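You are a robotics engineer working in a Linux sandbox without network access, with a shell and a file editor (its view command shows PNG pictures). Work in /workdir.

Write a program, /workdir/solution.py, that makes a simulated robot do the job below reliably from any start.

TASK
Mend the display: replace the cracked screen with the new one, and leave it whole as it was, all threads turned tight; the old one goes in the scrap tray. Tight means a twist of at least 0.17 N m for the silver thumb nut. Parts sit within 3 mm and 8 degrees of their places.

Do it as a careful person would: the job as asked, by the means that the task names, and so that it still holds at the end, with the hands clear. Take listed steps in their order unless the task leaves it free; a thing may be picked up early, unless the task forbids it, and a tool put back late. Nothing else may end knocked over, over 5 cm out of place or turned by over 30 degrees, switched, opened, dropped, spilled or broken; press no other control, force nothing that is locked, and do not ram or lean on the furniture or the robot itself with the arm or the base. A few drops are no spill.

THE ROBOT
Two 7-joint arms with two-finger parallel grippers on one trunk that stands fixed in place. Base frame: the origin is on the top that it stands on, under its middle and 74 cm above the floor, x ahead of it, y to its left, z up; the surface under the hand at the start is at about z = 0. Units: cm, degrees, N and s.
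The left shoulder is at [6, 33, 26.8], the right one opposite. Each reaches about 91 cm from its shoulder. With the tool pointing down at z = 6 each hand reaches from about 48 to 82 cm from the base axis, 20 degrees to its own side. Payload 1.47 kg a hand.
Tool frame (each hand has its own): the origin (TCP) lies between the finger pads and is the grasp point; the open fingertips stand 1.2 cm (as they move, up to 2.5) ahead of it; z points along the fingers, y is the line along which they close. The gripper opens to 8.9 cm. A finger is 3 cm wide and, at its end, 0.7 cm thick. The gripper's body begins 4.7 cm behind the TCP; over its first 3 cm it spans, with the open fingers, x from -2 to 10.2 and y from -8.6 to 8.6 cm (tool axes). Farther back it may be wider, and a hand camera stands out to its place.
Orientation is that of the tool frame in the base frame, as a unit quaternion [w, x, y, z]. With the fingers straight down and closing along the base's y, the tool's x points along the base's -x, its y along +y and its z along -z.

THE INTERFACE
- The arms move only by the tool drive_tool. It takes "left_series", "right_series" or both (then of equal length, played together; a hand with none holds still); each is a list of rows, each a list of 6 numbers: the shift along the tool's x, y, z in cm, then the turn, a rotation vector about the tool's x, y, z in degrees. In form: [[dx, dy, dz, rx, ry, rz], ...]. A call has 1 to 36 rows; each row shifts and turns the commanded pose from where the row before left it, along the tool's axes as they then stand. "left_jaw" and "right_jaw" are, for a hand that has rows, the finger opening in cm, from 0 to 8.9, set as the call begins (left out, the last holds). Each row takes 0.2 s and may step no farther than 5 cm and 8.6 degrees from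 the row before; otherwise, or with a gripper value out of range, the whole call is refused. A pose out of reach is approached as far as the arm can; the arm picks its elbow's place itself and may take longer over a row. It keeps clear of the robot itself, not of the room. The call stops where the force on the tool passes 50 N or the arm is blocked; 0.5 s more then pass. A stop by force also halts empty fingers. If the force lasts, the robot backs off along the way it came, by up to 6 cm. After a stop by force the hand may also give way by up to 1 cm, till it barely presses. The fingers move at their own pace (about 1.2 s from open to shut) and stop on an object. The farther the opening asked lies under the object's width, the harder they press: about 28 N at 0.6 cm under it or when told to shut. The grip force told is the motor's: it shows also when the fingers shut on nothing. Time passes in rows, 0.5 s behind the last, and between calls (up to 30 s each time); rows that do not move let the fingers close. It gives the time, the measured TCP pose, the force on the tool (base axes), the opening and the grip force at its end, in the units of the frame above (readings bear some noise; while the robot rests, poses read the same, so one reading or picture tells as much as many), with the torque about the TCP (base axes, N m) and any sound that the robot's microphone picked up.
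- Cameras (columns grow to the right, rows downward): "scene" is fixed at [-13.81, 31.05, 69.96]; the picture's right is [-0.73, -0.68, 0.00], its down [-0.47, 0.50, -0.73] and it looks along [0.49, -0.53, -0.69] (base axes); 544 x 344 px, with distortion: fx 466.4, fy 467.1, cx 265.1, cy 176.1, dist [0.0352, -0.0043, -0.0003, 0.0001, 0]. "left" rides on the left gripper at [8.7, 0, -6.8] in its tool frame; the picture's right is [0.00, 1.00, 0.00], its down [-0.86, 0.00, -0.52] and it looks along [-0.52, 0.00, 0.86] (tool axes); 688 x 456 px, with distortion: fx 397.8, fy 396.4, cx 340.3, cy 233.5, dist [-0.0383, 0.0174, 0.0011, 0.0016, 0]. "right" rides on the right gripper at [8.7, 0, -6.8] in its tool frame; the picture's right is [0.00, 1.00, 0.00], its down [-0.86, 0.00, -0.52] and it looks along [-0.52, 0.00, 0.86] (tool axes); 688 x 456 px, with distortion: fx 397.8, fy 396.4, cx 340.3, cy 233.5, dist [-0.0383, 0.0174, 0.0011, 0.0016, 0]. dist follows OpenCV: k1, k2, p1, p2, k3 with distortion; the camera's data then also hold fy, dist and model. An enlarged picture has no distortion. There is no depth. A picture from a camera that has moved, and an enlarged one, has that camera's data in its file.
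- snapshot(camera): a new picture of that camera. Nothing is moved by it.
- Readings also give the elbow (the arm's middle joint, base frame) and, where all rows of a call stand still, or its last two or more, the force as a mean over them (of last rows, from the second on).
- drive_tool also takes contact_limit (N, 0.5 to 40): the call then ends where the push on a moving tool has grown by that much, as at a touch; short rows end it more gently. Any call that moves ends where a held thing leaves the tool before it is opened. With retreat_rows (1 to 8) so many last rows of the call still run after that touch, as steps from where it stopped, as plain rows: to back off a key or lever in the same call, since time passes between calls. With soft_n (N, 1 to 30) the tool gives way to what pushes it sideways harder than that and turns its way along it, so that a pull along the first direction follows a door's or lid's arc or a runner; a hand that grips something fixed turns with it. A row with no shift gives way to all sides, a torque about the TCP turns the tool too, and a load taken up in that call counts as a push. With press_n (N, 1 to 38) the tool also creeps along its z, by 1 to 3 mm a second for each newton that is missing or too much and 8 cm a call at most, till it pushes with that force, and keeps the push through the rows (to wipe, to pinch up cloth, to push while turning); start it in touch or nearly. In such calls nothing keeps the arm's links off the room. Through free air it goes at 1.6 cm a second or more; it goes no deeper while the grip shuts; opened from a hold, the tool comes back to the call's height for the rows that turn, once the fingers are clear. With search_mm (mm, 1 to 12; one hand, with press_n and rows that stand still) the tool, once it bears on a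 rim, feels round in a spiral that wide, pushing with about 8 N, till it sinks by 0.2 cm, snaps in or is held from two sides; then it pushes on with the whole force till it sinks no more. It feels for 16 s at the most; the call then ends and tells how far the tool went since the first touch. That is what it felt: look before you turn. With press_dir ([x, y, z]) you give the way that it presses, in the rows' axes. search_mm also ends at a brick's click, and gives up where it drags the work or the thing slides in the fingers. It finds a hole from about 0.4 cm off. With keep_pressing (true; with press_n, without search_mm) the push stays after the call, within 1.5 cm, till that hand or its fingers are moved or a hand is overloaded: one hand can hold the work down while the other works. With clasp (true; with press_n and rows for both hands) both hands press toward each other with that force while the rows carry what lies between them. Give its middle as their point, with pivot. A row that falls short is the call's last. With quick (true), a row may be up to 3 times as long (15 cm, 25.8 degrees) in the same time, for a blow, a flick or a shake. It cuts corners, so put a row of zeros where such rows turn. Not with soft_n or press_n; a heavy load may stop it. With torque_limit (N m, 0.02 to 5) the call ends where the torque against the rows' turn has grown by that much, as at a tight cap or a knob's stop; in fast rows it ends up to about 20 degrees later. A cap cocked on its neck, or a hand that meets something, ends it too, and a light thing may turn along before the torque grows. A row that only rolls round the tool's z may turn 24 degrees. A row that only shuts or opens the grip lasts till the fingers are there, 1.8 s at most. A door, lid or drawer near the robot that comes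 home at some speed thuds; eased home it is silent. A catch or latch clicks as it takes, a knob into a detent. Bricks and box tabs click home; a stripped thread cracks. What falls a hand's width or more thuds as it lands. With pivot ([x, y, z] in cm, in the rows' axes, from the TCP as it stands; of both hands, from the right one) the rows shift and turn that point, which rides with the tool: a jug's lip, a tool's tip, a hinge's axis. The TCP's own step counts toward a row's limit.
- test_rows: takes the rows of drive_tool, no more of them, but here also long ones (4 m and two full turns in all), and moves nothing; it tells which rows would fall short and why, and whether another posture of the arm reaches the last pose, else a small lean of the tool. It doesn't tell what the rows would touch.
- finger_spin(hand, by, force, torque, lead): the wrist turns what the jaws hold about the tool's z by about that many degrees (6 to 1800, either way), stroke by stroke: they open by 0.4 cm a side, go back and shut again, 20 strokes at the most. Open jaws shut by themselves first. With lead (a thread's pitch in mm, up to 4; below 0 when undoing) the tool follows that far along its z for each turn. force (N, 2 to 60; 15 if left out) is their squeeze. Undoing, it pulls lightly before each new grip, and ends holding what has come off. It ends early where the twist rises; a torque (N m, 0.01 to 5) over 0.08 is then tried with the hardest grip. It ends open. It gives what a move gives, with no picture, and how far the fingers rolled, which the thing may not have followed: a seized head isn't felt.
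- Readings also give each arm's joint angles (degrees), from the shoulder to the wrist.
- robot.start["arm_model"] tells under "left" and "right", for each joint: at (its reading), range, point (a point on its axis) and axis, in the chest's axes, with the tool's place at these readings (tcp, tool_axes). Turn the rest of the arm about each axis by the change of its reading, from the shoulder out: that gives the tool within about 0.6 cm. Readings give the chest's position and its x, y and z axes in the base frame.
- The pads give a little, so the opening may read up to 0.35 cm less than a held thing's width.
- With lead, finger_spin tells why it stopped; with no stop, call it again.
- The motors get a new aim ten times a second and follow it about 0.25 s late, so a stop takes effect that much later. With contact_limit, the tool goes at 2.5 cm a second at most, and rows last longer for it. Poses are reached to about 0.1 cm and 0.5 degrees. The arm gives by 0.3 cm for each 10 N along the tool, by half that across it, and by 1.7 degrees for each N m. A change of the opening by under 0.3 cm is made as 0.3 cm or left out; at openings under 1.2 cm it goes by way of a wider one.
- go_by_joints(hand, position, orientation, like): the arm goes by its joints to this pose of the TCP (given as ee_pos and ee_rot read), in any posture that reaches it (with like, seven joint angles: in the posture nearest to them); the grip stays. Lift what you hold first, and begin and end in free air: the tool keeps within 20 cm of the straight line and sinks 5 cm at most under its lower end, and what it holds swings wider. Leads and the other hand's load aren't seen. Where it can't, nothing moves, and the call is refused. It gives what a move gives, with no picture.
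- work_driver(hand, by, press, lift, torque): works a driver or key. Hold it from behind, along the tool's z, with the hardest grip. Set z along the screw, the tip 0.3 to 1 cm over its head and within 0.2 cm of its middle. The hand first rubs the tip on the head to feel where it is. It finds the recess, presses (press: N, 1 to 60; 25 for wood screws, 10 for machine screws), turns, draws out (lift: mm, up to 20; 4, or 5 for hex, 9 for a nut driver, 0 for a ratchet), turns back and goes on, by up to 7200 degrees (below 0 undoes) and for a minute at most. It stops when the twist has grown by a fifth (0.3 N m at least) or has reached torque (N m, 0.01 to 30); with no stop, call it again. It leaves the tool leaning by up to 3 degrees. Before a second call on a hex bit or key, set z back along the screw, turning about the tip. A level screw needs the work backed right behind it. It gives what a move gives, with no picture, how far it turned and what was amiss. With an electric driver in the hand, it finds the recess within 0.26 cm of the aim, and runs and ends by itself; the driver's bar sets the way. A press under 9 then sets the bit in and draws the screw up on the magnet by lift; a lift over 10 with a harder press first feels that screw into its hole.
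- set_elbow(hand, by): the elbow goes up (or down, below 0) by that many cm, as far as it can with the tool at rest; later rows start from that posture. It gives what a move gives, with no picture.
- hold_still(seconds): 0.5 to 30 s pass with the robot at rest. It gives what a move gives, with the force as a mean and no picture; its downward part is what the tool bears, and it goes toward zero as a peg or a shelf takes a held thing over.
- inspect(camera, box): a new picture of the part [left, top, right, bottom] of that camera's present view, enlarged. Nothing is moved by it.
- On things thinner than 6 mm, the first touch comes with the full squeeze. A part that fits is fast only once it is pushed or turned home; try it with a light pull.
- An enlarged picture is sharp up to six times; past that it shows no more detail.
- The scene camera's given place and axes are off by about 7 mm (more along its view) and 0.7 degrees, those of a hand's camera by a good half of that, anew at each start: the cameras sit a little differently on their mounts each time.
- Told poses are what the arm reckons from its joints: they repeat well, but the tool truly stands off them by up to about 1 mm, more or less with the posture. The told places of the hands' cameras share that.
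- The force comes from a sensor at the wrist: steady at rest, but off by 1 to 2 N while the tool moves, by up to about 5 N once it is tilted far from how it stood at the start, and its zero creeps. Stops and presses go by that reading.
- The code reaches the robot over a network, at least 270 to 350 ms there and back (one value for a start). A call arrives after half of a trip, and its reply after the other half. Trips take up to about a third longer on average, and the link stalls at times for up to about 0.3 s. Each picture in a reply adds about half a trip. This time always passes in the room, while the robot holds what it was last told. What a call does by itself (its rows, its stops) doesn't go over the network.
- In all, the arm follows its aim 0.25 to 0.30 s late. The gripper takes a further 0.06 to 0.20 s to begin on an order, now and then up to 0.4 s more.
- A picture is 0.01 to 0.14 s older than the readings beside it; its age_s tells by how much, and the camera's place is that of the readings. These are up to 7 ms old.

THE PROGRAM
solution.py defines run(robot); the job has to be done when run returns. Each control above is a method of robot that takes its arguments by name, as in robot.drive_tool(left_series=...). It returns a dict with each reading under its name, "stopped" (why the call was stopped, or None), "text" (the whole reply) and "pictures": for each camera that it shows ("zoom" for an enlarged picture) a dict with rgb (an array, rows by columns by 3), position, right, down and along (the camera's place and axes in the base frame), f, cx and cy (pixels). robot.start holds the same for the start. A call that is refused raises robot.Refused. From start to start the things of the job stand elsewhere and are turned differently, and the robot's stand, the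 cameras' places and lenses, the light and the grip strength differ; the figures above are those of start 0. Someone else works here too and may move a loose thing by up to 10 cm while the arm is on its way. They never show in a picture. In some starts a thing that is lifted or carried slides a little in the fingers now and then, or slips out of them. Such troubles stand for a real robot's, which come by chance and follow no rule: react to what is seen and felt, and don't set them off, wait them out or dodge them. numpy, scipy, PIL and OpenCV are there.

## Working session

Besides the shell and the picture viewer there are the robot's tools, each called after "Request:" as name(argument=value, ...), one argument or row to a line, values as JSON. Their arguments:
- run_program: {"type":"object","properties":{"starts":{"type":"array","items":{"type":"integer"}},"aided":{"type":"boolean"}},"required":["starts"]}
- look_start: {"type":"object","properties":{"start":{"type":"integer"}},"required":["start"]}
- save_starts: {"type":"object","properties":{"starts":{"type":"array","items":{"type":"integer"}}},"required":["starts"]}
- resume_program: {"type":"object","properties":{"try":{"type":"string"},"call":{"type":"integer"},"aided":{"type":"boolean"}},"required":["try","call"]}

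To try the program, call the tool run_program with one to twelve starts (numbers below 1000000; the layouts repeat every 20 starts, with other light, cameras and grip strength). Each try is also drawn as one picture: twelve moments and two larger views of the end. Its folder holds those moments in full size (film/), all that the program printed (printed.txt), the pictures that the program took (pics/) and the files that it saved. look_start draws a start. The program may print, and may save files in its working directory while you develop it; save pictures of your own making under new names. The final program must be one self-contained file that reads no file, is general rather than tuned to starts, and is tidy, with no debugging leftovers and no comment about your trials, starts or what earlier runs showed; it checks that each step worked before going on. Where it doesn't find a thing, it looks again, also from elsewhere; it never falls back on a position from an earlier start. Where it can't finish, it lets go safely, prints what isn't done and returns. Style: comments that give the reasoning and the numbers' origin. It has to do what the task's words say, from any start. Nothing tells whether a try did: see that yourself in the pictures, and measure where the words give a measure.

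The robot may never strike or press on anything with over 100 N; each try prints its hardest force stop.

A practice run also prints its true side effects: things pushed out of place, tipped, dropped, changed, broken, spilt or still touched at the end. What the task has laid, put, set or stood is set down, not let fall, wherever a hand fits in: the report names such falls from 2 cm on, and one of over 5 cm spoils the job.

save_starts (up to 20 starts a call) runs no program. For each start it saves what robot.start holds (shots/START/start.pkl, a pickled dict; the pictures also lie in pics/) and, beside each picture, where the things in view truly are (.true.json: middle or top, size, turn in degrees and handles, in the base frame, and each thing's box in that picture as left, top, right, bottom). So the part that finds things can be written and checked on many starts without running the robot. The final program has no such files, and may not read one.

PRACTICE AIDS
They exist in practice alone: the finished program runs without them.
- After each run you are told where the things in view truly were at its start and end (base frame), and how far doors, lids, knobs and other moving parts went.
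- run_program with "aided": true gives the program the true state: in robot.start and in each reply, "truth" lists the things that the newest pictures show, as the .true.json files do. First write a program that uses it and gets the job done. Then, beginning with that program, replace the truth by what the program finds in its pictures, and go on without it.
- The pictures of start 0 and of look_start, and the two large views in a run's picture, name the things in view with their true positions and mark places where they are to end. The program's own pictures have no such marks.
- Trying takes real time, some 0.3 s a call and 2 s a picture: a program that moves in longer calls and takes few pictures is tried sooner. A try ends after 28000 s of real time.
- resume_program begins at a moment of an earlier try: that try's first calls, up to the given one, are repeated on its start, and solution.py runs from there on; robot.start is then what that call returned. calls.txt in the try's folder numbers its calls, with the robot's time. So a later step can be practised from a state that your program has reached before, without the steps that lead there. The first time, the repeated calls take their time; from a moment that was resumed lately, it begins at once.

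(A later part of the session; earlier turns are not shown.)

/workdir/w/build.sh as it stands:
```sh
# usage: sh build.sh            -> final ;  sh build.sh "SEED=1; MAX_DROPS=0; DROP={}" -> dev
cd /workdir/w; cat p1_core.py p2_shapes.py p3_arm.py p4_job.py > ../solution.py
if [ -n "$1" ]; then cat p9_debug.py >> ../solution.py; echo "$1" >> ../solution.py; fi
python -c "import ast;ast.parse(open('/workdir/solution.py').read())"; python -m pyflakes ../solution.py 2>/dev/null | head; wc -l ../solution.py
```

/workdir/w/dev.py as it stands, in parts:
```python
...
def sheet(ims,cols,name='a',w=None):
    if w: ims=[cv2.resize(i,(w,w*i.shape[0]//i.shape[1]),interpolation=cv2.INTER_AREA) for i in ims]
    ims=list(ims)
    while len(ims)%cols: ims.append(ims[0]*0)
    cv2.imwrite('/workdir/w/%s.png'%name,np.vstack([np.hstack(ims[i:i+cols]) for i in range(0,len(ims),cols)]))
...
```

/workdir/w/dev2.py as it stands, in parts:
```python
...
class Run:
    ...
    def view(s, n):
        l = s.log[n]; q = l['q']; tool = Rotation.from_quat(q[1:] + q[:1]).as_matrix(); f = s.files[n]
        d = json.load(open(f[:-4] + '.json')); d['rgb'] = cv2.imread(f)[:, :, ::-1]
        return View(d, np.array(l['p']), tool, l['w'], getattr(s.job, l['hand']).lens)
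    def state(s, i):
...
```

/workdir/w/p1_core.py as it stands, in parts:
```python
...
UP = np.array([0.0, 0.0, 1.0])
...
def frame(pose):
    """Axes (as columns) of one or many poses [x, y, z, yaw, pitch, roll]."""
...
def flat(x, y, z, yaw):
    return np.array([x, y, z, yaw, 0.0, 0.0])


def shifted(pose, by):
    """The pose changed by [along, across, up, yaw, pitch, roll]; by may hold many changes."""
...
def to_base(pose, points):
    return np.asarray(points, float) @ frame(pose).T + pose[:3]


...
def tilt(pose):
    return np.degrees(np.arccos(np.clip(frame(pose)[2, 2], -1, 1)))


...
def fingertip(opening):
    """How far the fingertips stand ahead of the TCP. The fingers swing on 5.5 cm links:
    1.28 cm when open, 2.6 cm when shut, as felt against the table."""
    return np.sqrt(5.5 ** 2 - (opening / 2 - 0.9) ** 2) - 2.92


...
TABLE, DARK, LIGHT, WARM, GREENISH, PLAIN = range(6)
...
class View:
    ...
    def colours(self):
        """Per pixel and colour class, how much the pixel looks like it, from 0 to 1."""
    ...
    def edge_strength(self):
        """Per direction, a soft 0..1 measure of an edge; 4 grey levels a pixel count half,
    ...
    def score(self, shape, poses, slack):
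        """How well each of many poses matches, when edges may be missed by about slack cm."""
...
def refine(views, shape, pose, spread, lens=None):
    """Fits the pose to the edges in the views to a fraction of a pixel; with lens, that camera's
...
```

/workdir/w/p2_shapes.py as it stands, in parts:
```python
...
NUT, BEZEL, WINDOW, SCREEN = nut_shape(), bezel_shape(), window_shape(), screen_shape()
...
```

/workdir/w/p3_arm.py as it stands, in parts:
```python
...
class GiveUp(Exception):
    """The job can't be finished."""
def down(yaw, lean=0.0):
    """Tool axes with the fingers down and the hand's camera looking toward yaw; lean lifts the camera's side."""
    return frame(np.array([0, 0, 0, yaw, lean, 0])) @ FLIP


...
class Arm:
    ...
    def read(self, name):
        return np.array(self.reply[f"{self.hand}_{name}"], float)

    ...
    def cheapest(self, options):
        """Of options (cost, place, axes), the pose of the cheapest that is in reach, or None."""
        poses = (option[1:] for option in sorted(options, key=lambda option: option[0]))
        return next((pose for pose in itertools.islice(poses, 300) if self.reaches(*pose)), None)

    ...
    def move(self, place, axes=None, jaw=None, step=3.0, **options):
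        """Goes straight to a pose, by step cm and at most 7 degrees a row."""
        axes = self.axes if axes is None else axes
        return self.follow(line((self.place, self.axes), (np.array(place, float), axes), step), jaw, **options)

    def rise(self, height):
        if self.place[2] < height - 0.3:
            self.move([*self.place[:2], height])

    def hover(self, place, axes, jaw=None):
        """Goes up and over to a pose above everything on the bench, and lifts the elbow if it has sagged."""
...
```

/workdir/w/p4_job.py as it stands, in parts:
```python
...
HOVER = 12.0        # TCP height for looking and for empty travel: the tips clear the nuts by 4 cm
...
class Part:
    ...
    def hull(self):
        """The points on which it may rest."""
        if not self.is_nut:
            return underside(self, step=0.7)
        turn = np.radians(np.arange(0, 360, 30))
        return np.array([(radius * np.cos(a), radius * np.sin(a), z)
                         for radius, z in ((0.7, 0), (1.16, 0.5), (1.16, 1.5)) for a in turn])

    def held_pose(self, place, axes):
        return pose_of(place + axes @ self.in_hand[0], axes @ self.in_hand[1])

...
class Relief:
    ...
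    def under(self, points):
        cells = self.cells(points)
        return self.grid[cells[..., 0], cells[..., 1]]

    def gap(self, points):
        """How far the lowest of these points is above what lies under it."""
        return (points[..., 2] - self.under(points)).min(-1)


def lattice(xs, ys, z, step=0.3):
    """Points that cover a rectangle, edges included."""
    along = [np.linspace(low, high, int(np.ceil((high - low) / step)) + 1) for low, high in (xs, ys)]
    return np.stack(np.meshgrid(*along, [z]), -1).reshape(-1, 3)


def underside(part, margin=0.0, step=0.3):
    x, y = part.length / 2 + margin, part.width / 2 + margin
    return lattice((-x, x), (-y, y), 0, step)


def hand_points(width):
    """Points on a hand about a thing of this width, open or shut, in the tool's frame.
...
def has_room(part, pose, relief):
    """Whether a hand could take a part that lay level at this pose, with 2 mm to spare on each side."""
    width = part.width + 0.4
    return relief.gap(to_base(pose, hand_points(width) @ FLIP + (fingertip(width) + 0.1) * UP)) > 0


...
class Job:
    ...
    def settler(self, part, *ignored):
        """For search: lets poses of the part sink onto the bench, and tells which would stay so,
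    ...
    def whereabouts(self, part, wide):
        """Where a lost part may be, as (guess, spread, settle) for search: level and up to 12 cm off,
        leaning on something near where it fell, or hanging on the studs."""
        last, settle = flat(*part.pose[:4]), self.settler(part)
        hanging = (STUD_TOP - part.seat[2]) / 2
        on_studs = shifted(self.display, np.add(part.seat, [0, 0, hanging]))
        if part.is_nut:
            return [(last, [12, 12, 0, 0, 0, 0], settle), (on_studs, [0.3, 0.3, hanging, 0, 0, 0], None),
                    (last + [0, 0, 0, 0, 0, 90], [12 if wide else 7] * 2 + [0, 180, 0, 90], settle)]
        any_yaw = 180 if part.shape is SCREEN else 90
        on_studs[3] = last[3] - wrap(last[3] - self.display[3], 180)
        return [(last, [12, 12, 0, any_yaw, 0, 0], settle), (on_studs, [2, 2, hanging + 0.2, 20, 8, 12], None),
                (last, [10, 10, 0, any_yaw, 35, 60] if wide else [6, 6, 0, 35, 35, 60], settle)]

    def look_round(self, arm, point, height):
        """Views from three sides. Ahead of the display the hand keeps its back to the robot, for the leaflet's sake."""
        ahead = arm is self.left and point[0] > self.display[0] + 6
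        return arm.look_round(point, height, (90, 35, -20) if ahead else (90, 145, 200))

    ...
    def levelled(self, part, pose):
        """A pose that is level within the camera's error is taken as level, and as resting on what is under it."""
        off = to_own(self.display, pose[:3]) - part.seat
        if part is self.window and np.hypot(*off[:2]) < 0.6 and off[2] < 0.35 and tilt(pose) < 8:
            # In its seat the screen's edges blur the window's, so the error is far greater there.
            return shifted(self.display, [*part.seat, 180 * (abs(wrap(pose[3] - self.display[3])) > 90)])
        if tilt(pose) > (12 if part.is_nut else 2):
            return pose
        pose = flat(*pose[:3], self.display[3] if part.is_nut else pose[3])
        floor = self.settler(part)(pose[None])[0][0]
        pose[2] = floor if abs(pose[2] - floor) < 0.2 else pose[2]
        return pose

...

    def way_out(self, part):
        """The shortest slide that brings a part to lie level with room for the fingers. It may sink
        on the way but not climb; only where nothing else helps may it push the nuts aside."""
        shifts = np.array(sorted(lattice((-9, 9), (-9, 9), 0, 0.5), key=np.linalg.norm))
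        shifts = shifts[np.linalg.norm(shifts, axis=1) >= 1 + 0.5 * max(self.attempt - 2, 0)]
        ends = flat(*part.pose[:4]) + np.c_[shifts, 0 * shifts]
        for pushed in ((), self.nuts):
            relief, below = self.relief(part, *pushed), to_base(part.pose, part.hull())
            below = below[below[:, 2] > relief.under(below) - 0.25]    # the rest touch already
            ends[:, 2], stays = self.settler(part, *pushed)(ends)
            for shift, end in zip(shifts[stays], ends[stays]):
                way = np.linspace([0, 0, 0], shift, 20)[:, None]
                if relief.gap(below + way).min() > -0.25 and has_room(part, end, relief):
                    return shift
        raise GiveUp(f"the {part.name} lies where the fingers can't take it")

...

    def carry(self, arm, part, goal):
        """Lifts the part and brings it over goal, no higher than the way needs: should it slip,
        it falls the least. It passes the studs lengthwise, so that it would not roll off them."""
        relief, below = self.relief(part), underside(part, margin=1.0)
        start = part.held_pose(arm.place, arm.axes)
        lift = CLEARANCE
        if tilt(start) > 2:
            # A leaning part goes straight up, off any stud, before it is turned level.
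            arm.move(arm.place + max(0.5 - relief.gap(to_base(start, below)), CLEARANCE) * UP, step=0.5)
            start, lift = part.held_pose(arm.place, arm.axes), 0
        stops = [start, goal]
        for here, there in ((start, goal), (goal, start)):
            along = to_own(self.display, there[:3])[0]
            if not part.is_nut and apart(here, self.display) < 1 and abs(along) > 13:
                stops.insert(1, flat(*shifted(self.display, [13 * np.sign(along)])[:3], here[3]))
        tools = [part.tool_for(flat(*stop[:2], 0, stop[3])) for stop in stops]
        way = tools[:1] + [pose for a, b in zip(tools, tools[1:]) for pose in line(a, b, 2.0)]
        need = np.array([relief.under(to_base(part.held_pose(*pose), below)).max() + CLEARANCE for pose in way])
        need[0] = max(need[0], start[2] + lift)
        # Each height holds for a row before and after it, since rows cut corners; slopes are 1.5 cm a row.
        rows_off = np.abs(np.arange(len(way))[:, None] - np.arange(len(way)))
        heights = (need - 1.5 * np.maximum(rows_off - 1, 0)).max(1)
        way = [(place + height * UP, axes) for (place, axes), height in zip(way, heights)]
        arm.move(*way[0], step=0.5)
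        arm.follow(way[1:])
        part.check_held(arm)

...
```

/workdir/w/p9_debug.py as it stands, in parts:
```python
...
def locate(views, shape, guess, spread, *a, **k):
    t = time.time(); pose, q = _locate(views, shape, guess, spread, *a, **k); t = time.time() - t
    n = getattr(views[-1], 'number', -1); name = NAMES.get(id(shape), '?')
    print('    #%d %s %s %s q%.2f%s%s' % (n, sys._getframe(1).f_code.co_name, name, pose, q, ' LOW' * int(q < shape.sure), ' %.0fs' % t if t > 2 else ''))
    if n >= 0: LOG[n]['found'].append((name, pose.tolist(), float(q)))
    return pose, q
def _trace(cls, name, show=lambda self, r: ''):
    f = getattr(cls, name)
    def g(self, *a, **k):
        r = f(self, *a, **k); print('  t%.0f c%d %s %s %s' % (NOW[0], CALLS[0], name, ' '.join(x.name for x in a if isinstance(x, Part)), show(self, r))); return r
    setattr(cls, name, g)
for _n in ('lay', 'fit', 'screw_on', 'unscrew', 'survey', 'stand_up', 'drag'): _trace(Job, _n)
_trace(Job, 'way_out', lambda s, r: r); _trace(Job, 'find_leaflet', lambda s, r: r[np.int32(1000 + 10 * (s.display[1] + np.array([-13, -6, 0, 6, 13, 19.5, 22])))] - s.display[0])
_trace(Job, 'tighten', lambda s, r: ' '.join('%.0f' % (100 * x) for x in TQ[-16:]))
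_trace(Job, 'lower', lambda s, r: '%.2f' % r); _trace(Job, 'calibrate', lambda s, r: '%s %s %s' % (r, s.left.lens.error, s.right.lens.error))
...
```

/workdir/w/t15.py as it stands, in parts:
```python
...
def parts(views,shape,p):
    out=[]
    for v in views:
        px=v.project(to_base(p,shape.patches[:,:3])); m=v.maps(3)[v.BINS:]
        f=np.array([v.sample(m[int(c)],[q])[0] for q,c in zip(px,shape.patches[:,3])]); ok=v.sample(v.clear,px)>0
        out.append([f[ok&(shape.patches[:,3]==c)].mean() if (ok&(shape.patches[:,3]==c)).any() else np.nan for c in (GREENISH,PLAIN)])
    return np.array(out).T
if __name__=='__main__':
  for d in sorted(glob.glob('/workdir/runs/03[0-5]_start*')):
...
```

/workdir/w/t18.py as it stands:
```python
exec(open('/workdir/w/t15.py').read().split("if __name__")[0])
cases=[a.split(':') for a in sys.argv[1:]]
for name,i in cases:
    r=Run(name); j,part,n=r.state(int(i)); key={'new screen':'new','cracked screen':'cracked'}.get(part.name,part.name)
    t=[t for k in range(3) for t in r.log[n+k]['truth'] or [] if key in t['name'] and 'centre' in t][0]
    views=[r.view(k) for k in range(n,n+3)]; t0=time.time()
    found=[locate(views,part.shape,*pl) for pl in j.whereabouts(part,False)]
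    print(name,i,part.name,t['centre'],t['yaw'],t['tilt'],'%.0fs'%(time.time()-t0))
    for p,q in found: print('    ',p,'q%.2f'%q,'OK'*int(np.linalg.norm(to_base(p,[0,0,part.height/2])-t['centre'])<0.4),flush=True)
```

```bash
cd /workdir/runs; cut -c1-200 041_start17/printed.txt | grep -v '^ *\.*$' | tail -14
```

```text
    try: exec(CODE, dict(globals(), job=job, arm=arm, part=part, robot=robot))
         ~~~~^^^^^^^^^^^^^^^^^^^^^^^^^^^^^^^^^^^^^^^^^^^^^^^^^^^^^^^^^^^^^^^^^
  File "<string>", line 20, in <module>
  File "solution.py", line 612, in move
    return self.follow(line((self.place, self.axes), (np.array(place, float), axes), step), jaw, **options)
           ~~~~~~~~~~~^^^^^^^^^^^^^^^^^^^^^^^^^^^^^^^^^^^^^^^^^^^^^^^^^^^^^^^^^^^^^^^^^^^^^^^^^^^^^^^^^^^^^
  File "solution.py", line 607, in follow
    return any(self.drive(rows[first:first + 36], jaw, **options) for first in range(0, len(rows), 36))
  File "solution.py", line 607, in <genexpr>
    return any(self.drive(rows[first:first + 36], jaw, **options) for first in range(0, len(rows), 36))
               ~~~~~~~~~~^^^^^^^^^^^^^^^^^^^^^^^^^^^^^^^^^^^^^^^^
  File "solution.py", line 596, in drive
    raise Trouble("it slipped out of the fingers")
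<run_path>.Trouble: it slipped out of the fingers
```

```bash
cd /workdir/runs; cut -c1-300 041_start17/printed.txt | grep -v '^ *\.*$' | head -24
```

```text
[ 25.01 -10.32   3.92]
True
[ 26.11 -10.36   5.22] [-1.   0.  -0.2] stopped in row 9 (left hand): the force on the tool changed by as much as was asked; the commanded pose now lies on the row's line, as far along as the tool got [([27.7, -10.0, 1.7], -89.0, 34)]
[ 27.11 -10.33   4.57] [-3.6 -0.8  4.6] None [([28.4, -9.9, 1.4], -90.0, 25)]
[ 28.11 -10.3    3.44] [-1.2 -0.5  0.3] None [([29.4, -9.7, 0.6], -90.0, 7)]
[ 29.11 -10.27   2.35] [-0.9 -0.1 -0.1] None [([30.2, -9.8, 0.2], -90.0, 0)]
[ 30.11 -10.23   2.13] [-4.5  0.5  6.1] None [([30.2, -9.8, 0.2], -90.0, 0)]
[ 30.11 -10.23  11.64] [-1.2  0.5 -0.4] None [([30.2, -9.8, 0.2], -90.0, 0)]
press 7.5 4 [30.2 -9.8  0.2] [-1.   0.   3.2]
[29.89 -8.79  2.14] [-1.2 -2.3  3.8] None [([30.2, -9.8, 0.2], -90.0, 0)]
press 0 4 [30.2 -9.8  0.2] [-2.3  1.9  4.5]
[ 29.7  -11.     2.84] [-0.6  2.2  3.6] None [([30.2, -9.8, 0.2], -90.0, 0)]
press 7.5 12 [30.2 -9.8  0.2] [-1.4  0.5  4.8]
    !! t545 c240 stopped in row 3 (left hand): the held thing left the tool; the commanded pose is now the measured one
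Traceback (most recent call last):
  File "solution.py", line 1610, in run
    try: exec(CODE, dict(globals(), job=job, arm=arm, part=part, robot=robot))
         ~~~~^^^^^^^^^^^^^^^^^^^^^^^^^^^^^^^^^^^^^^^^^^^^^^^^^^^^^^^^^^^^^^^^^
  File "<string>", line 20, in <module>
  File "solution.py", line 612, in move
    return self.follow(line((self.place, self.axes), (np.array(place, float), axes), step), jaw, **options)
           ~~~~~~~~~~~^^^^^^^^^^^^^^^^^^^^^^^^^^^^^^^^^^^^^^^^^^^^^^^^^^^^^^^^^^^^^^^^^^^^^^^^^^^^^^^^^^^^^
  File "solution.py", line 607, in follow
    return any(self.drive(rows[first:first + 36], jaw, **options) for first in range(0, len(rows), 36))
```

```bash
cd /workdir/w; python - <<'E'
s=open('p4_job.py').read()
def rep(a,b,n=1):
    global s
    assert s.count(a)==n,(a,s.count(a))
    s=s.replace(a,b)
a=s.index("    def way_out("); b=s.index("    def carry(")
s=s[:a]+'''    def ways_out(self, part):
        """Slides that bring a part to lie level with room for the fingers, shortest first. It may sink on
        the way but not climb, and pushes the nuts aside only where nothing else helps."""
        shifts = lattice((-12, 12), (0, 0) if part.on_table() else (-9, 9), 0, 0.5) @ frame(flat(*part.pose[:4])).T
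        shifts = np.array(sorted(shifts[np.linalg.norm(shifts, axis=1) > 0.9], key=np.linalg.norm))
        ends = flat(*part.pose[:4]) + np.c_[shifts, 0 * shifts]
        for pushed in ((), self.nuts):
            relief, below = self.relief(part, *pushed), to_base(part.pose, part.hull())
            below = below[below[:, 2] > relief.under(below) - 0.25]    # the rest touch already
            ends[:, 2], stays = self.settler(part, *pushed)(ends)
            for shift, end in zip(shifts[stays], ends[stays]):
                stations = (0, -3, 3) if part.on_table() and not part.is_nut else (0,)
                if (relief.gap(below + np.linspace([0, 0, 0], shift, 25)[:, None]).min() > -0.25
                        and any(has_room(part, shifted(end, [along]), relief) for along in stations)):
                    yield shift

    def drag(self, arm, part):
        """Slides a part free with the fingertips. They slip on it sooner than it slips on the table, so there
        they push it by an end. Elsewhere they press on top of it, spread so that it doesn't turn."""
        opening = 0 if part.on_table() or part.is_nut else 7.5
        relief, hand = self.relief(part), hand_points(opening)
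        across = frame(part.pose)[:, 1]
        for shift in self.ways_out(part):
            if part.on_table():
                way = shift / np.linalg.norm(shift)
                tips, travel = part.pose[:3] - (part.length / 2 + 1.4) * way, shift + 0.7 * way
            else:
                # Pressing on a slope would wedge the part tighter, so the tips reach 0.4 over its top edge.
                upper = np.sign(across[2]) * (abs(across[2]) > 0.15)
                tips = to_base(part.pose, [0, upper * part.width / 2, part.height]) - 1.1 * upper * across * [1, 1, 0]
                travel = shift
            place = tips + fingertip(opening) * UP
            options = [(-relief.gap(place + travel + hand[hand[:, 2] < -4] @ axes.T), place, axes)
                       for axes in (down(part.pose[3] - 90), down(part.pose[3] + 90))]
            pose = arm.cheapest([option for option in options if relief.gap(place + hand @ option[2].T) > -0.1])
            if pose is not None:
                break
        else:
            raise GiveUp(f"the {part.name} lies where the fingers can't take it")
        arm.hover([*place[:2], HOVER], pose[1], opening)
        arm.move(place + UP)
        arm.move(place - UP, step=0.2, contact_limit=2.5)
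        arm.move(arm.place + travel, step=0.1, press_n=4.5)
        part.pose = flat(*(part.pose[:3] + shift), part.pose[3])
        arm.rise(HOVER)

'''+s[b:]
rep('''    def held_pose(self''','''    def on_table(self):
        return self.pose[2] < 0.15 and tilt(self.pose) < 3

    def held_pose(self''')
open('p4_job.py','w').write(s)
s=open('p9_debug.py').read()
s=s.replace("_trace(Job, 'way_out', lambda s, r: r); ","").replace("_trace(Job, 'tighten'","_trace(Job, 'drag', lambda s, r: ' '.join(str(p.pose[:2]) for p in s.parts if 0))\n_trace(Job, 'tighten'",0)
s+='''_ways = Job.ways_out
def ways(s, part):
    for w in _ways(s, part): print('    way_out', w); yield w
Job.ways_out = ways
'''
open('p9_debug.py','w').write(s)
E
python resume.py 035_start17 1 "$(cat rec.txt)"
```

```text
1608 ../solution.py
resume 035_start17 198 window
```

Request:
resume_program(
  try="035_start17",
  call=198,
  aided=true,
)

```text
start 17: the program ran to its end; ended at 788 s after 99 calls; force stops 0; side effects: none; picture: runs/042_start17/film.png
truly, at the start (base frame, cm): new screen middle [20.5, 5.5, 1.6], turned -87.0 degrees; clear cover window middle [23.0, -14.0, 3.2], turned -90.0 degrees; black front bezel middle [23.0, -14.0, 3.8], turned -90.0 degrees; silver thumb nut middle [23.0, -8.4, 4.9], turned -90.0 degrees; silver thumb nut middle [23.0, -19.6, 4.9], turned -90.0 degrees; cracked screen middle [23.0, -14.0, 2.6], turned -90.0 degrees; scrap tray top [26.5, -34.0, 0.4], turned -90.0 degrees; scrap tray middle [26.5, -34.0, 1.1], turned -90.0 degrees; display leaflet middle [49.4, -23.3, 13.3], turned -95.0 degrees; panel back case middle [23.0, -14.0, 2.9], turned -90.0 degrees; black stop cap middle [36.5, 22.5, 0.9], turned -90.0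 degrees; yellow die spring middle [30.5, 22.5, 1.9], turned -90.0 degrees
truly, at the end (base frame, cm): new screen middle [23.1, -14.1, 2.6], turned -90.0 degrees; clear cover window middle [30.2, -9.9, 0.2], turned -90.0 degrees; black front bezel middle [35.5, 5.4, 1.6], turned -91.0 degrees; silver thumb nut middle [33.7, -8.6, 0.8], turned 22.0 degrees; silver thumb nut middle [30.9, -19.7, 0.8], turned 22.0 degrees; cracked screen middle [26.5, -34.0, 0.8], turned 1.0 degrees; scrap tray top [26.5, -34.0, 0.4], turned -90.0 degrees; panel back case middle [23.0, -14.0, 2.9], turned -90.0 degrees; scrap tray middle [26.5, -34.0, 1.1], turned -90.0 degrees; display leaflet middle [49.4, -23.3, 13.3], turned -95.0 degrees
                                                                                                                                                                                                                                                                                                                                                                                                                                                                                                                                                                                                                                                                                                                                                                                                                                                                                                                                                                                                                                                                                                                                                                                                                                                                                                                                                                                                                                                                                                                                                                                                                                                                                                                           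                                                                                                                                                                                                                                                                                                                                                                                                                                                                                                                                                                                                                                                                                                                                                                                                                                                                       .
```

```bash
cd /workdir/runs; cut -c1-200 042_start17/printed.txt | grep -v '^ *\.*$' | grep -v " seek " | head -50; cd ../w; python resume.py 035_start8 2 "$(cat rec.txt)"
```

```text
window: resumed; trying again
  t529 c213 SOUGHT window EST [ 27.03 -10.25   1.94] yaw 92 tilt 41 TRUE [27.1, -10.2, 2.0] yaw -88.0 tilt 40
    #6 recognise NUT [30.87 -8.69  0.   89.35  0.    0.  ] q1.00
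    way_out [5.   0.17 0.  ]
  t564 c223 drag window 
window: there was no room for the fingers; trying again
  t788 c297 SOUGHT window EST [ 31.9  -10.08   1.99] yaw 92 tilt 0 TRUE [30.2, -9.9, 0.2] yaw -90.0 tilt 0
Traceback (most recent call last):
  File "solution.py", line 1627, in run
    try: exec(CODE, dict(globals(), job=job, arm=arm, part=part, robot=robot))
         ~~~~^^^^^^^^^^^^^^^^^^^^^^^^^^^^^^^^^^^^^^^^^^^^^^^^^^^^^^^^^^^^^^^^^
  File "<string>", line 8, in <module>
  File "solution.py", line 850, in persist
    self.seek(arm, part)
    ~~~~~~~~~^^^^^^^^^^^
  File "solution.py", line 1541, in seek
    try: _seek(s, arm, part)
         ~~~~~^^^^^^^^^^^^^^
  File "solution.py", line 1105, in seek
    raise GiveUp(f"the {part.name} was not found")
<run_path>.GiveUp: the window was not found
1608 ../solution.py
resume 035_start8 253 new screen
```

Request:
resume_program(
  try="035_start8",
  call=253,
  aided=true,
)

```text
start 8: the program ran to its end; ended at 1000 s after 144 calls; force stops 0; side effects: none; picture: runs/043_start8/film.png
truly, at the start (base frame, cm): new screen middle [20.5, -4.5, 1.6], turned -87.0 degrees; clear cover window middle [23.0, -24.0, 3.2], turned -90.0 degrees; black front bezel middle [23.0, -24.0, 3.8], turned -90.0 degrees; silver thumb nut middle [23.0, -18.4, 4.9], turned -90.0 degrees; silver thumb nut middle [23.0, -29.6, 4.9], turned -90.0 degrees; cracked screen middle [23.0, -24.0, 2.6], turned -90.0 degrees; scrap tray top [26.5, -44.0, 0.4], turned -90.0 degrees; display leaflet middle [48.5, -12.4, 13.3], turned -93.0 degrees; black stop cap middle [36.5, 12.5, 0.9], turned -90.0 degrees; yellow die spring middle [30.5, 12.5, 1.9], turned -90.0 degrees; pilot punch middle [23.9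, 10.6, 1.8], turned -90.0 degrees; scrap tray middle [26.5, -44.0, 1.1], turned -90.0 degrees; panel back case middle [23.0, -24.0, 2.9], turned -90.0 degrees; square punch middle [23.9, 14.6, 1.8], turned -90.0 degrees; black stop cap middle [36.5, 19.0, 0.9], turned -90.0 degrees; yellow die spring middle [30.5, 19.0, 1.9], turned -90.0 degrees
truly, at the end (base frame, cm): new screen middle [20.5, -4.5, 1.6], turned -89.0 degrees; clear cover window middle [27.9, -4.6, 1.4], turned -90.0 degrees; black front bezel middle [35.5, -4.6, 1.6], turned -90.0 degrees; silver thumb nut middle [32.5, -18.1, 1.0], turned -15.0 degrees; silver thumb nut middle [25.5, -35.0, 0.8], turned -67.0 degrees; cracked screen middle [26.8, -44.1, 0.8], turned 0.0 degrees; scrap tray top [26.5, -44.0, 0.4], turned -90.0 degrees; pilot punch middle [23.9, 10.6, 1.8], turned -90.0 degrees; steel dowel middle [18.9, 12.6, 2.0], turned -90.0 degrees; square punch middle [23.9, 14.6, 1.8], turned -90.0 degrees; yellow die spring middle [30.5, 12.5, 1.9], turned -90.0 degrees; steel dowel middle [18.9, 17.4, 2.0], turned -90.0 degrees; window punch middle [23.9, 19.2, 1.8], turned -90.0 degrees; black stop cap middle [36.5, 12.5, 0.9], turned -90.0 degrees; yellow die spring middle [30.5, 19.0, 1.9], turned -90.0 degrees; panel back case middle [22.9, -23.9, 2.9], turned -90.0 degrees
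                                                                                                                                                                                                                                                                                                                                                                                                                                                                                                                                                                                                                                                                                                                                                                                                                                                                                                                                                                                                                                                                                                                                                                                                                                                                                                                                                                                                                                                                                                                                                                                                                                                                                                                                                                                                                                                                                                                                                                                                                                                                                                                                                                                                                                                                                                                                                                                                                                                                                                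                                                                                                  .
```

```bash
cd /workdir/runs; cut -c1-200 043_start8/printed.txt | grep -v '^ *\.*$' | grep -v " seek " | head -50
```

```text
new screen: resumed; trying again
  t672 c272 SOUGHT new screen EST [ 28.37 -19.25   1.53] yaw 90 tilt 25 TRUE [28.4, -19.4, 1.5] yaw -90.0 tilt 25
    #6 recognise NUT [ 32.05 -18.49   0.    90.4    0.     0.  ] q0.78 LOW
  t719 c292 SOUGHT second nut EST [ 32.07 -17.98   1.02] yaw 11 tilt 48 TRUE [32.1, -18.1, 1.0] yaw -11.0 tilt 47
new screen: the fingers did not close on it; trying again
  t798 c319 SOUGHT new screen EST [ 28.5  -19.26   1.23] yaw 90 tilt 18 TRUE [28.6, -19.4, 1.2] yaw -90.0 tilt 18
  t844 c338 SOUGHT second nut EST [ 32.22 -17.97   1.01] yaw -26 tilt 47 TRUE [32.3, -18.1, 1.0] yaw -13.0 tilt 46
    !! t862 c344 stopped in row 1 (left hand): the held thing left the tool; the commanded pose is now the measured one
new screen: it slipped out of the fingers; trying again
  t921 c364 SOUGHT new screen EST [ 28.67 -19.36   1.22] yaw 90 tilt 17 TRUE [28.7, -19.5, 1.2] yaw -90.0 tilt 17
  t968 c383 SOUGHT second nut EST [ 32.38 -18.     1.  ] yaw 12 tilt 48 TRUE [32.5, -18.1, 1.0] yaw -15.0 tilt 47
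  t985 c389 grip new screen [ 4.5  -0.    2.66] h90 l0 F[ 0.  -0.1 -0.3] w5.20
  t996 c394 lower new screen 0.05
    #37 recognise SCREEN [20.49 -4.36  1.2  90.69  0.    0.  ] q0.91
RECOVERED
```

```bash
cd /workdir/w; grep " seek " ../runs/042_start17/printed.txt | tail -16; cat > t20.py <<'E'
exec(open('/workdir/w/t15.py').read().split("if __name__")[0])
r=Run('042_start17'); j,part,n=r.state(1); ims=[]
views=[r.view(n+k) for k in range(3)]
p,s=refine(views,WINDOW,flat(30.2,-9.85,0,90),[.3,.3,0,2,0,0]); print(p,s,parts(views,WINDOW,p), locate(views,WINDOW,p,[.3,.3,0,2,0,0]))
print([v.score(WINDOW,p[None],sl) for v in views for sl in (.5,.1)])
f=flat(23,-14,3,90); print([v.score(WINDOW,f[None],sl) for v in views for sl in (.5,.1)])
for v in views: ims+=[np.uint8(v.rgb[:,:,::-1]), cv2.cvtColor(np.uint8(v.colours()[GREENISH]*255),8), cv2.cvtColor(np.uint8(v.edge_strength().max(0)*255),8)]
sheet(ims,3,w=600)
E
python t20.py
```

```text
    #5 seek WINDOW [ 26.9  -10.25   1.79  92.    -0.09  40.65] q0.92 4s
    #9 seek WINDOW [ 22.84 -14.2    3.    89.83   0.     0.  ] q0.54 LOW 10s
    #9 seek WINDOW [ 22.75 -14.23   2.74  89.8    1.01   0.19] q0.56 LOW 5s
    #9 seek WINDOW [ 29.69 -10.14   1.69  92.91 -13.32   6.87] q0.47 LOW 12s
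    #12 seek WINDOW [ 22.98 -14.13   2.49  89.62   0.52  -0.29] q0.57 LOW 4s
    #15 seek WINDOW [ 22.99 -14.12   2.49  89.61   0.37   0.29] q0.57 LOW 4s
    #18 seek WINDOW [ 22.56 -14.03   3.    89.84   0.     0.  ] q0.55 LOW 10s
    #18 seek WINDOW [ 22.71 -14.14   3.29  90.33   2.11   0.36] q0.55 LOW 4s
    #18 seek WINDOW [ 22.71 -14.16   3.41  89.96   2.92   0.38] q0.54 LOW 10s
    #21 seek WINDOW [ 22.77 -14.1    2.67  89.62   2.42   0.12] q0.53 LOW 5s
    #24 seek WINDOW [ 22.81 -14.13   2.65  89.55   2.02  -0.  ] q0.54 LOW 4s
    #27 seek WINDOW [ 22.73 -13.69   3.    89.69   0.     0.  ] q0.48 LOW 11s
    #27 seek WINDOW [ 22.95 -14.22   2.75  90.27   1.43   0.88] q0.50 LOW 4s
    #27 seek WINDOW [ 33.34 -15.48   0.75 177.87  -0.82  -3.68] q0.45 LOW 13s
    #30 seek WINDOW [ 22.98 -14.12   2.5   89.33   0.67  -0.25] q0.56 LOW 5s
    #33 seek WINDOW [ 22.76 -14.09   2.61  90.23   1.95  -2.09] q0.53 LOW 5s
[ 30.13 -10.02   0.    89.79   0.     0.  ] 0.9120370370370371 [[0.24 0.25 0.3 ]
 [0.98 0.95 0.95]] (array([ 30.12, -10.02,   0.  ,  89.77,   0.  ,   0.  ]), np.float64(0.6845221472561095))
[array([0.57], dtype=float32), array([0.43], dtype=float32), array([0.59], dtype=float32), array([0.49], dtype=float32), array([0.6], dtype=float32), array([0.46], dtype=float32)]
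[array([0.68], dtype=float32), array([0.47], dtype=float32), array([0.54], dtype=float32), array([0.36], dtype=float32), array([0.64], dtype=float32), array([0.36], dtype=float32)]
```

View /workdir/w/a.png

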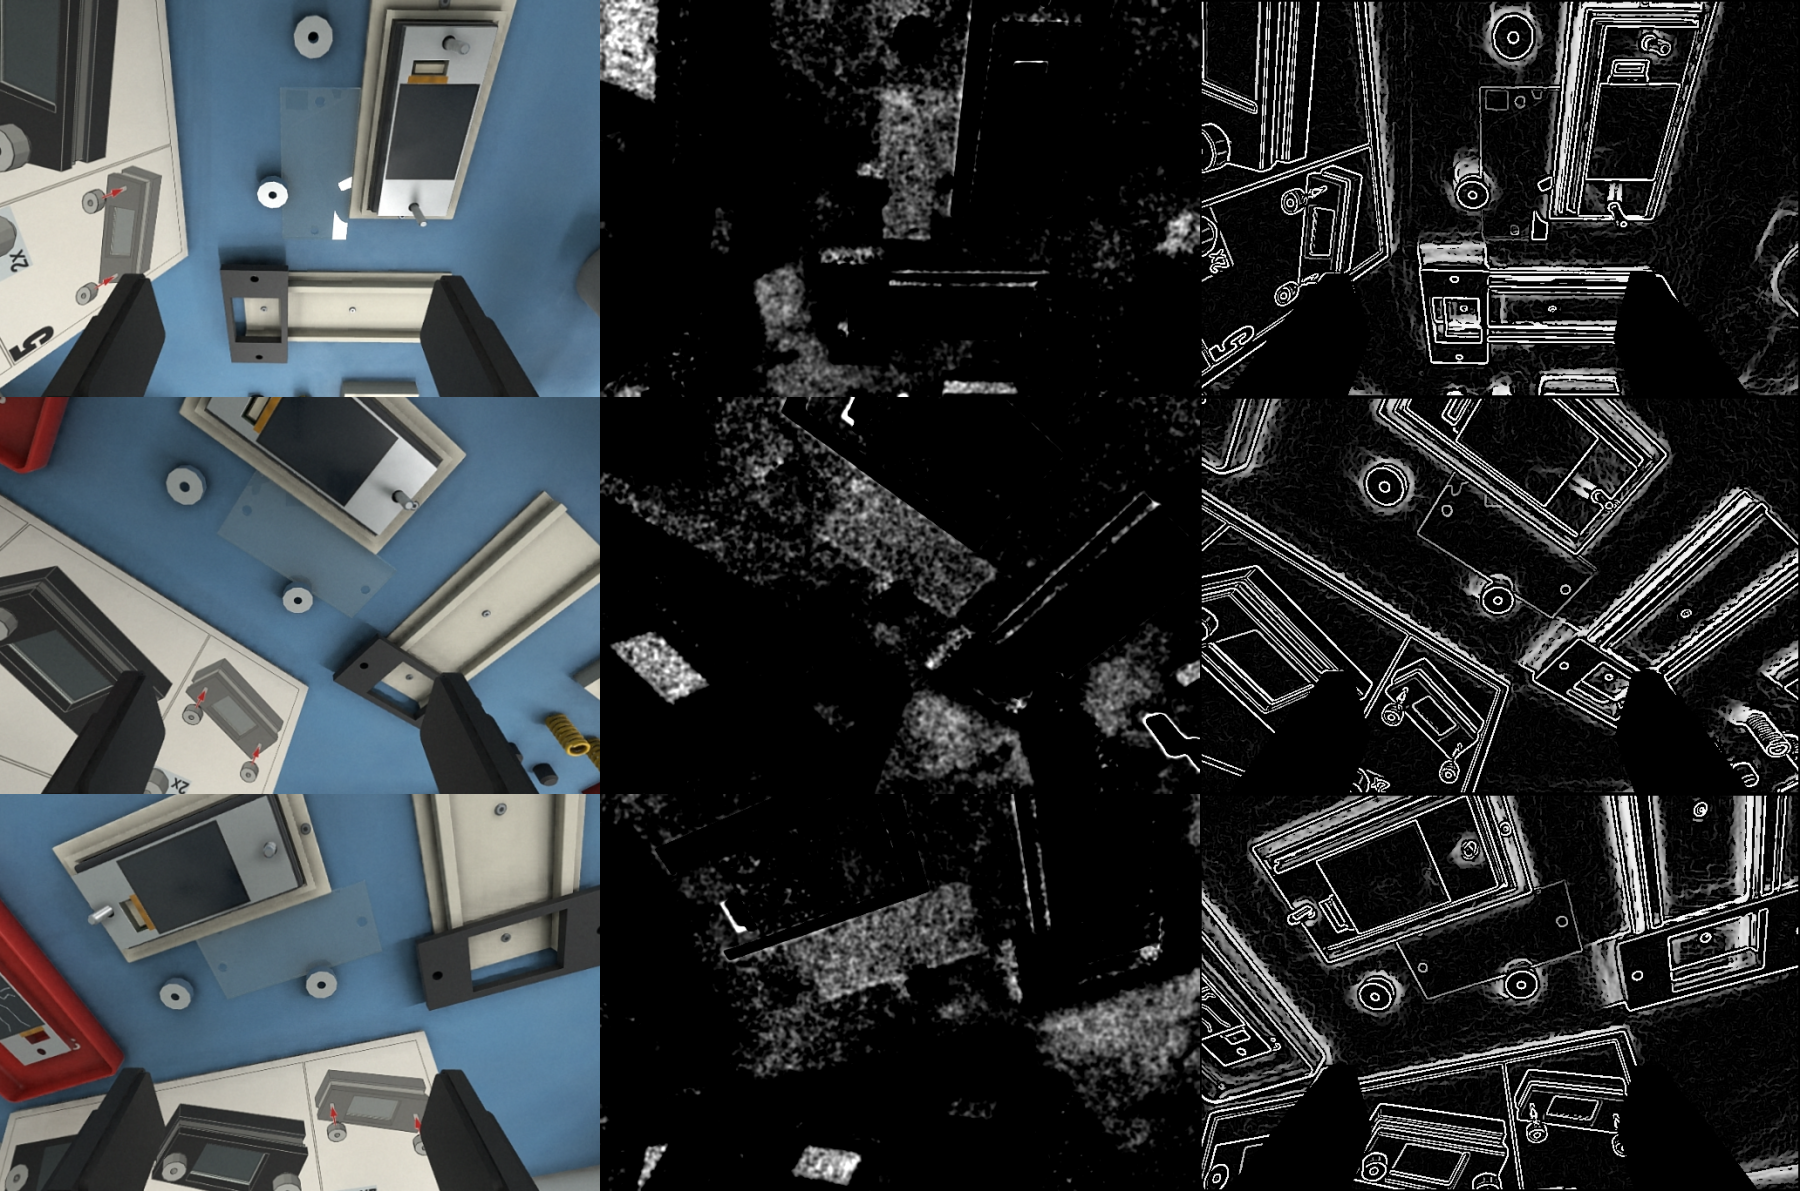

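```bash
cd /workdir/w; python - <<'E'
s=open('p4_job.py').read()
def rep(a,b,n=1):
    global s
    assert s.count(a)==n,(a,s.count(a))
    s=s.replace(a,b)
rep('''        """The points on which it may rest."""
        if not self.is_nut:
            return underside(self, step=0.7)''','''        """The points on which it may rest. A plate's last 2 mm are left out, so that it may abut things."""
        if not self.is_nut:
            return underside(self, margin=-0.2, step=0.7)''')
rep('''        return [(last, [12, 12, 0, any_yaw, 0, 0], settle), (on_studs, [2, 2, hanging + 0.2, 20, 8, 12], None),
''','''        # A plate that lies level where a nut stood has pushed that nut away.
        return [(last, [12, 12, 0, any_yaw, 0, 0], self.settler(part, *self.nuts)),
                (on_studs, [2, 2, hanging + 0.2, 20, 8, 12], None),
''')
rep("        floor = self.settler(part)(pose[None])[0][0]","        floor = self.settler(part, *self.nuts)(pose[None])[0][0]")
rep('''        """Views from three sides. Ahead''','''        """Views from several sides. Ahead''')
rep("(90, 35, -20) if ahead else (90, 145, 200))","(-20, 35, 90) if ahead else (20, 90, 145, 200))")
open('p4_job.py','w').write(s)
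E
python t18.py 042_start17:1 035_start4:0;  python resume.py 035_start17 1 "$(cat rec.txt)"
```

```text
042_start17 1 window [30.2, -9.9, 0.2] -90.0 0 26s
     [ 30.11 -10.02   0.    89.77   0.     0.  ] q0.68 OK
     [ 22.75 -14.23   2.74  89.8    1.01   0.19] q0.56 
     [ 29.89 -10.1    1.55  92.71 -13.63  -4.68] q0.51 
035_start4 0 window [26.3, 3.3, 1.4] -90.0 0 30s
     [26.23  3.4   1.2  89.69  0.    0.  ] q0.87 OK
     [ 23.14 -13.23   2.86  90.54   1.27  -4.26] q0.69 
     [26.24  3.4   1.26 89.5  -0.71 -0.96] q0.88 OK
1610 ../solution.py
resume 035_start17 198 window
```

Request:
resume_program(
  try="035_start17",
  call=198,
  aided=true,
)

```text
start 17: the program ran to its end; ended at 2135 s after 603 calls; force stops 0; side effects: none; picture: runs/044_start17/film.png
truly, at the start (base frame, cm): new screen middle [20.5, 5.5, 1.6], turned -87.0 degrees; clear cover window middle [23.0, -14.0, 3.2], turned -90.0 degrees; black front bezel middle [23.0, -14.0, 3.8], turned -90.0 degrees; silver thumb nut middle [23.0, -8.4, 4.9], turned -90.0 degrees; silver thumb nut middle [23.0, -19.6, 4.9], turned -90.0 degrees; cracked screen middle [23.0, -14.0, 2.6], turned -90.0 degrees; scrap tray top [26.5, -34.0, 0.4], turned -90.0 degrees; scrap tray middle [26.5, -34.0, 1.1], turned -90.0 degrees; display leaflet middle [49.4, -23.3, 13.3], turned -95.0 degrees; panel back case middle [23.0, -14.0, 2.9], turned -90.0 degrees; black stop cap middle [36.5, 22.5, 0.9], turned -90.0 degrees; yellow die spring middle [30.5, 22.5, 1.9], turned -90.0 degrees
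truly, at the end (base frame, cm): new screen middle [23.1, -14.1, 2.6], turned -90.0 degrees; clear cover window middle [30.4, -20.8, 0.2], turned -89.0 degrees; black front bezel middle [35.5, 5.4, 1.6], turned -91.0 degrees; silver thumb nut middle [33.7, -8.6, 0.8], turned 22.0 degrees; silver thumb nut middle [31.1, -27.9, 0.8], turned 20.0 degrees; cracked screen middle [26.5, -34.8, 0.8], turned -2.0 degrees; scrap tray top [26.5, -34.8, 0.4], turned -93.0 degrees; panel back case middle [23.0, -14.0, 2.9], turned -90.0 degrees; scrap tray middle [26.5, -34.8, 1.1], turned -93.0 degrees; display leaflet middle [49.8, -23.2, 13.3], turned -94.0 degrees
                                                                                                                                                                                                                                                                                                                                                                                                                                                                                                                                                                                                                                                                                                                                                                                                                                                                                                                                                                                                                                                                                                                                                                                                                                                                                                                                                                                                                                                                                                                                                                                                                                                                                                                                                                                                    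                                                                                                                                                                                                                                                                                                                                                                                                                                                                                                                                                                                                                                                                                                                                                                                              .
```

```bash
cd /workdir/runs; cut -c1-200 044_start17/printed.txt | grep -v '^ *\.*$' | grep -v " seek " | head -50; cd ../w; python resume.py 035_start2 0 "$(cat rec.txt)"
```

```text
window: resumed; trying again
  t542 c219 SOUGHT window EST [ 27.   -10.25   1.95] yaw 92 tilt 41 TRUE [27.1, -10.2, 2.0] yaw -88.0 tilt 40
    #8 recognise NUT [30.86 -8.69  0.   89.35  0.    0.  ] q1.00
    way_out [5.   0.17 0.  ]
  t579 c229 drag window 
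window: there was no room for the fingers; trying again
  t731 c276 SOUGHT window EST [30.18 -9.99  0.13] yaw 90 tilt 2 TRUE [30.2, -9.9, 0.2] yaw -90.0 tilt 0
    #29 recognise NUT [31.95 -8.66  0.   89.35  0.    0.  ] q0.17 LOW
  t781 c295 SOUGHT second nut EST [33.59 -8.7   0.76] yaw 90 tilt 0 TRUE [33.7, -8.6, 0.8] yaw 22.0 tilt 0
    way_out [ -0. -11.   0.]
  t826 c304 drag window 
window: there was no room for the fingers; trying again
  t988 c361 SOUGHT window EST [ 30.29 -20.81   0.2 ] yaw 91 tilt 0 TRUE [30.4, -20.7, 0.2] yaw -89.0 tilt 0
    #56 recognise NUT [ 29.71 -19.48   0.    89.6    0.     0.  ] q0.05 LOW
  t1135 c417 SOUGHT first nut EST [ 24.44 -20.24   3.23] yaw 173 tilt 99 TRUE [31.1, -27.9, 0.8] yaw 20.0 tilt 0
    #76 recognise WINDOW [ 30.32 -20.79   0.    90.56   0.     0.  ] q0.67
    #77 recognise WINDOW [ 30.33 -21.49   0.    90.64   0.     0.  ] q0.58
window: the fingers did not close on it; trying again
  t1227 c452 SOUGHT window EST [ 30.29 -20.82   0.2 ] yaw 90 tilt 0 TRUE [30.4, -20.7, 0.2] yaw -89.0 tilt 0
    !! t1237 c454 left hand out of reach, approached as far as the arm can: row 10 (row 10: the arm would meet the other arm; short by 0.7 cm and 7.0 degrees)
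    !! t1313 c485 left hand out of reach, approached as far as the arm can: row 23 (row 23: the arm would meet the other arm; short by 0.7 cm and 7.0 degrees)
    !! t1347 c495 left hand out of reach, approached as far as the arm can: row 15 (row 15: the arm would meet the other arm; short by 1.0 cm and 7.0 degrees)
    !! t1348 c496 left hand out of reach, approached as far as the arm can: row 1 (row 1: the arm would meet the other arm; short by 2.9 cm and 3.0 degrees)
    !! t1350 c497 left hand out of reach, approached as far as the arm can: row 1 (row 1: the arm would meet the other arm; short by 1.9 cm and 7.0 degrees)
    !! t1351 c498 left hand out of reach, approached as far as the arm can: row 1 (row 1: the arm would meet the other arm; short by 0.8 cm and 7.0 degrees)
  t1369 c510 SOUGHT first nut EST [ 23.88 -20.14   3.89] yaw 3 tilt 86 TRUE [31.1, -27.9, 0.8] yaw 20.0 tilt 0
    #105 recognise WINDOW [ 30.32 -20.84   0.    90.22   0.     0.  ] q0.69
    #106 recognise WINDOW [ 30.34 -21.45   0.    90.28   0.     0.  ] q0.55 LOW
window: the fingers did not close on it; trying again
  t1445 c538 SOUGHT window EST [ 30.29 -20.84   0.2 ] yaw 90 tilt 0 TRUE [30.4, -20.8, 0.2] yaw -89.0 tilt 0
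    !! t1454 c540 left hand out of reach, approached as far as the arm can: row 9 (row 9: the arm would meet the other arm; short by 0.7 cm and 7.0 degrees)
    !! t1530 c572 left hand out of reach, approached as far as the arm can: row 22 (row 22: the arm would meet the other arm; short by 0.4 cm and 5.0 degrees)
    !! t1561 c582 left hand out of reach, approached as far as the arm can: row 14 (row 14: the arm would meet the other arm; short by 0.4 cm and 3.0 degrees)
    !! t1562 c583 left hand out of reach, approached as far as the arm can: row 1 (row 1: the arm would meet the other arm; short by 2.4 cm and 3.0 degrees)
    !! t1563 c584 left hand out of reach, approached as far as the arm can: row 1 (row 1: the arm would meet the other arm; short by 2.0 cm and 7.0 degrees)
    !! t1564 c585 left hand out of reach, approached as far as the arm can: row 1 (row 1: the arm would meet the other arm; short by 0.9 cm and 7.0 degrees)
  t1583 c597 SOUGHT first nut EST [ 26.46 -15.65   2.19] yaw -99 tilt 118 TRUE [33.7, -8.6, 0.8] yaw 22.0 tilt 0
    #131 recognise WINDOW [ 30.3  -20.86   0.    90.33   0.     0.  ] q0.70
    #132 recognise WINDOW [ 30.31 -20.87   0.    90.53   0.     0.  ] q0.59
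window: the fingers did not close on it; trying again
  t1657 c625 SOUGHT window EST [ 30.32 -20.85   0.2 ] yaw 90 tilt 0 TRUE [30.4, -20.8, 0.2] yaw -89.0 tilt 0
  t1843 c696 SOUGHT first nut EST [ 22.36 -20.03   3.92] yaw -180 tilt 79 TRUE [31.1, -27.9, 0.8] yaw 20.0 tilt 0
    #163 recognise WINDOW [ 30.34 -20.85   0.    90.24   0.     0.  ] q0.68
    #164 recognise WINDOW [ 30.34 -20.86   0.    90.49   0.     0.  ] q0.61
window: the fingers did not close on it; trying again
  t2007 c750 SOUGHT window EST [ 30.32 -20.84   0.2 ] yaw 90 tilt 0 TRUE [30.4, -20.8, 0.2] yaw -89.0 tilt 0
    !! t2016 c752 left hand out of reach, approached as far as the arm can: row 7 (row 7: the arm would meet the other arm; short by 0.5 cm and 5.0 degrees)
    !! t2068 c773 left hand out of reach, approached as far as the arm can: row 9 (row 9: the arm would meet the other arm; short by 0.4 cm and 5.0 degrees)
    !! t2070 c774 left hand out of reach, approached as far as the arm can: row 1 (row 1: the arm would meet the other arm; short by 1.3 cm and 7.0 degrees)
    !! t2071 c775 left hand out of reach, approached as far as the arm can: row 1 (row 1: the arm would meet the robot's body; short by 2.6 cm and 0.0 degrees)
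1610 ../solution.py
resume 035_start2 119 window
```

Request:
resume_program(
  try="035_start2",
  call=119,
  aided=true,
)

```text
start 2: the program ran to its end; ended at 420 s after 44 calls; force stops 0; side effects: none; picture: runs/045_start2/film.png
truly, at the start (base frame, cm): new screen middle [25.5, 0.5, 1.6], turned -87.0 degrees; clear cover window middle [28.0, -19.0, 3.2], turned -90.0 degrees; black front bezel middle [28.0, -19.0, 3.8], turned -90.0 degrees; silver thumb nut middle [28.0, -13.4, 4.9], turned -90.0 degrees; silver thumb nut middle [28.0, -24.6, 4.9], turned -90.0 degrees; cracked screen middle [28.0, -19.0, 2.6], turned -90.0 degrees; scrap tray top [31.5, -39.0, 0.4], turned -90.0 degrees; display leaflet middle [56.4, -24.3, 13.3], turned -87.0 degrees; scrap tray middle [31.5, -39.0, 1.1], turned -90.0 degrees; black stop cap middle [41.5, 17.5, 0.9], turned -90.0 degrees; panel back case middle [28.0, -19.0, 2.9], turned -90.0 degrees; yellow die spring middle [35.5, 17.5, 1.9], turned -90.0 degrees; pilot punch middle [28.9, 15.6, 1.8], turned -90.0 degrees; black stop cap middle [41.5, 24.0, 0.9], turned -90.0 degrees
truly, at the end (base frame, cm): new screen middle [25.5, 0.5, 1.6], turned -87.0 degrees; clear cover window middle [20.8, -16.2, 0.2], turned -90.0 degrees; black front bezel middle [40.5, 0.6, 1.6], turned -90.0 degrees; silver thumb nut middle [35.9, -13.3, 0.8], turned 23.0 degrees; silver thumb nut middle [31.5, -30.1, 0.8], turned 22.0 degrees; cracked screen middle [27.9, -19.0, 2.6], turned -90.0 degrees; panel back case middle [28.0, -18.9, 2.9], turned -90.0 degrees; scrap tray middle [31.5, -39.0, 1.1], turned -90.0 degrees; pilot punch middle [28.9, 15.6, 1.8], turned -90.0 degrees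; steel dowel middle [23.9, 17.6, 2.0], turned -90.0 degrees; display leaflet middle [56.4, -24.3, 13.3], turned -87.0 degrees; square punch middle [28.9, 19.6, 1.8], turned -90.0 degrees; yellow die spring middle [35.5, 17.5, 1.9], turned -90.0 degrees; black stop cap middle [41.5, 17.5, 0.9], turned -90.0 degrees
                                                                                                                                                                                                                                                                                                                                                                                                                                                                                                                                                                                                                                                                                                                                                                                                                                                                                                                                                                                                                                                                                                                                                                                                                                                                                                                                                                                                                                                                                                                                                                                                                                                                                                                                                                                                                                                                                                                                                                                                                                                                                                                                                                   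                                                                                                                                                                                                                                                                                                                                                                                                                               .
```

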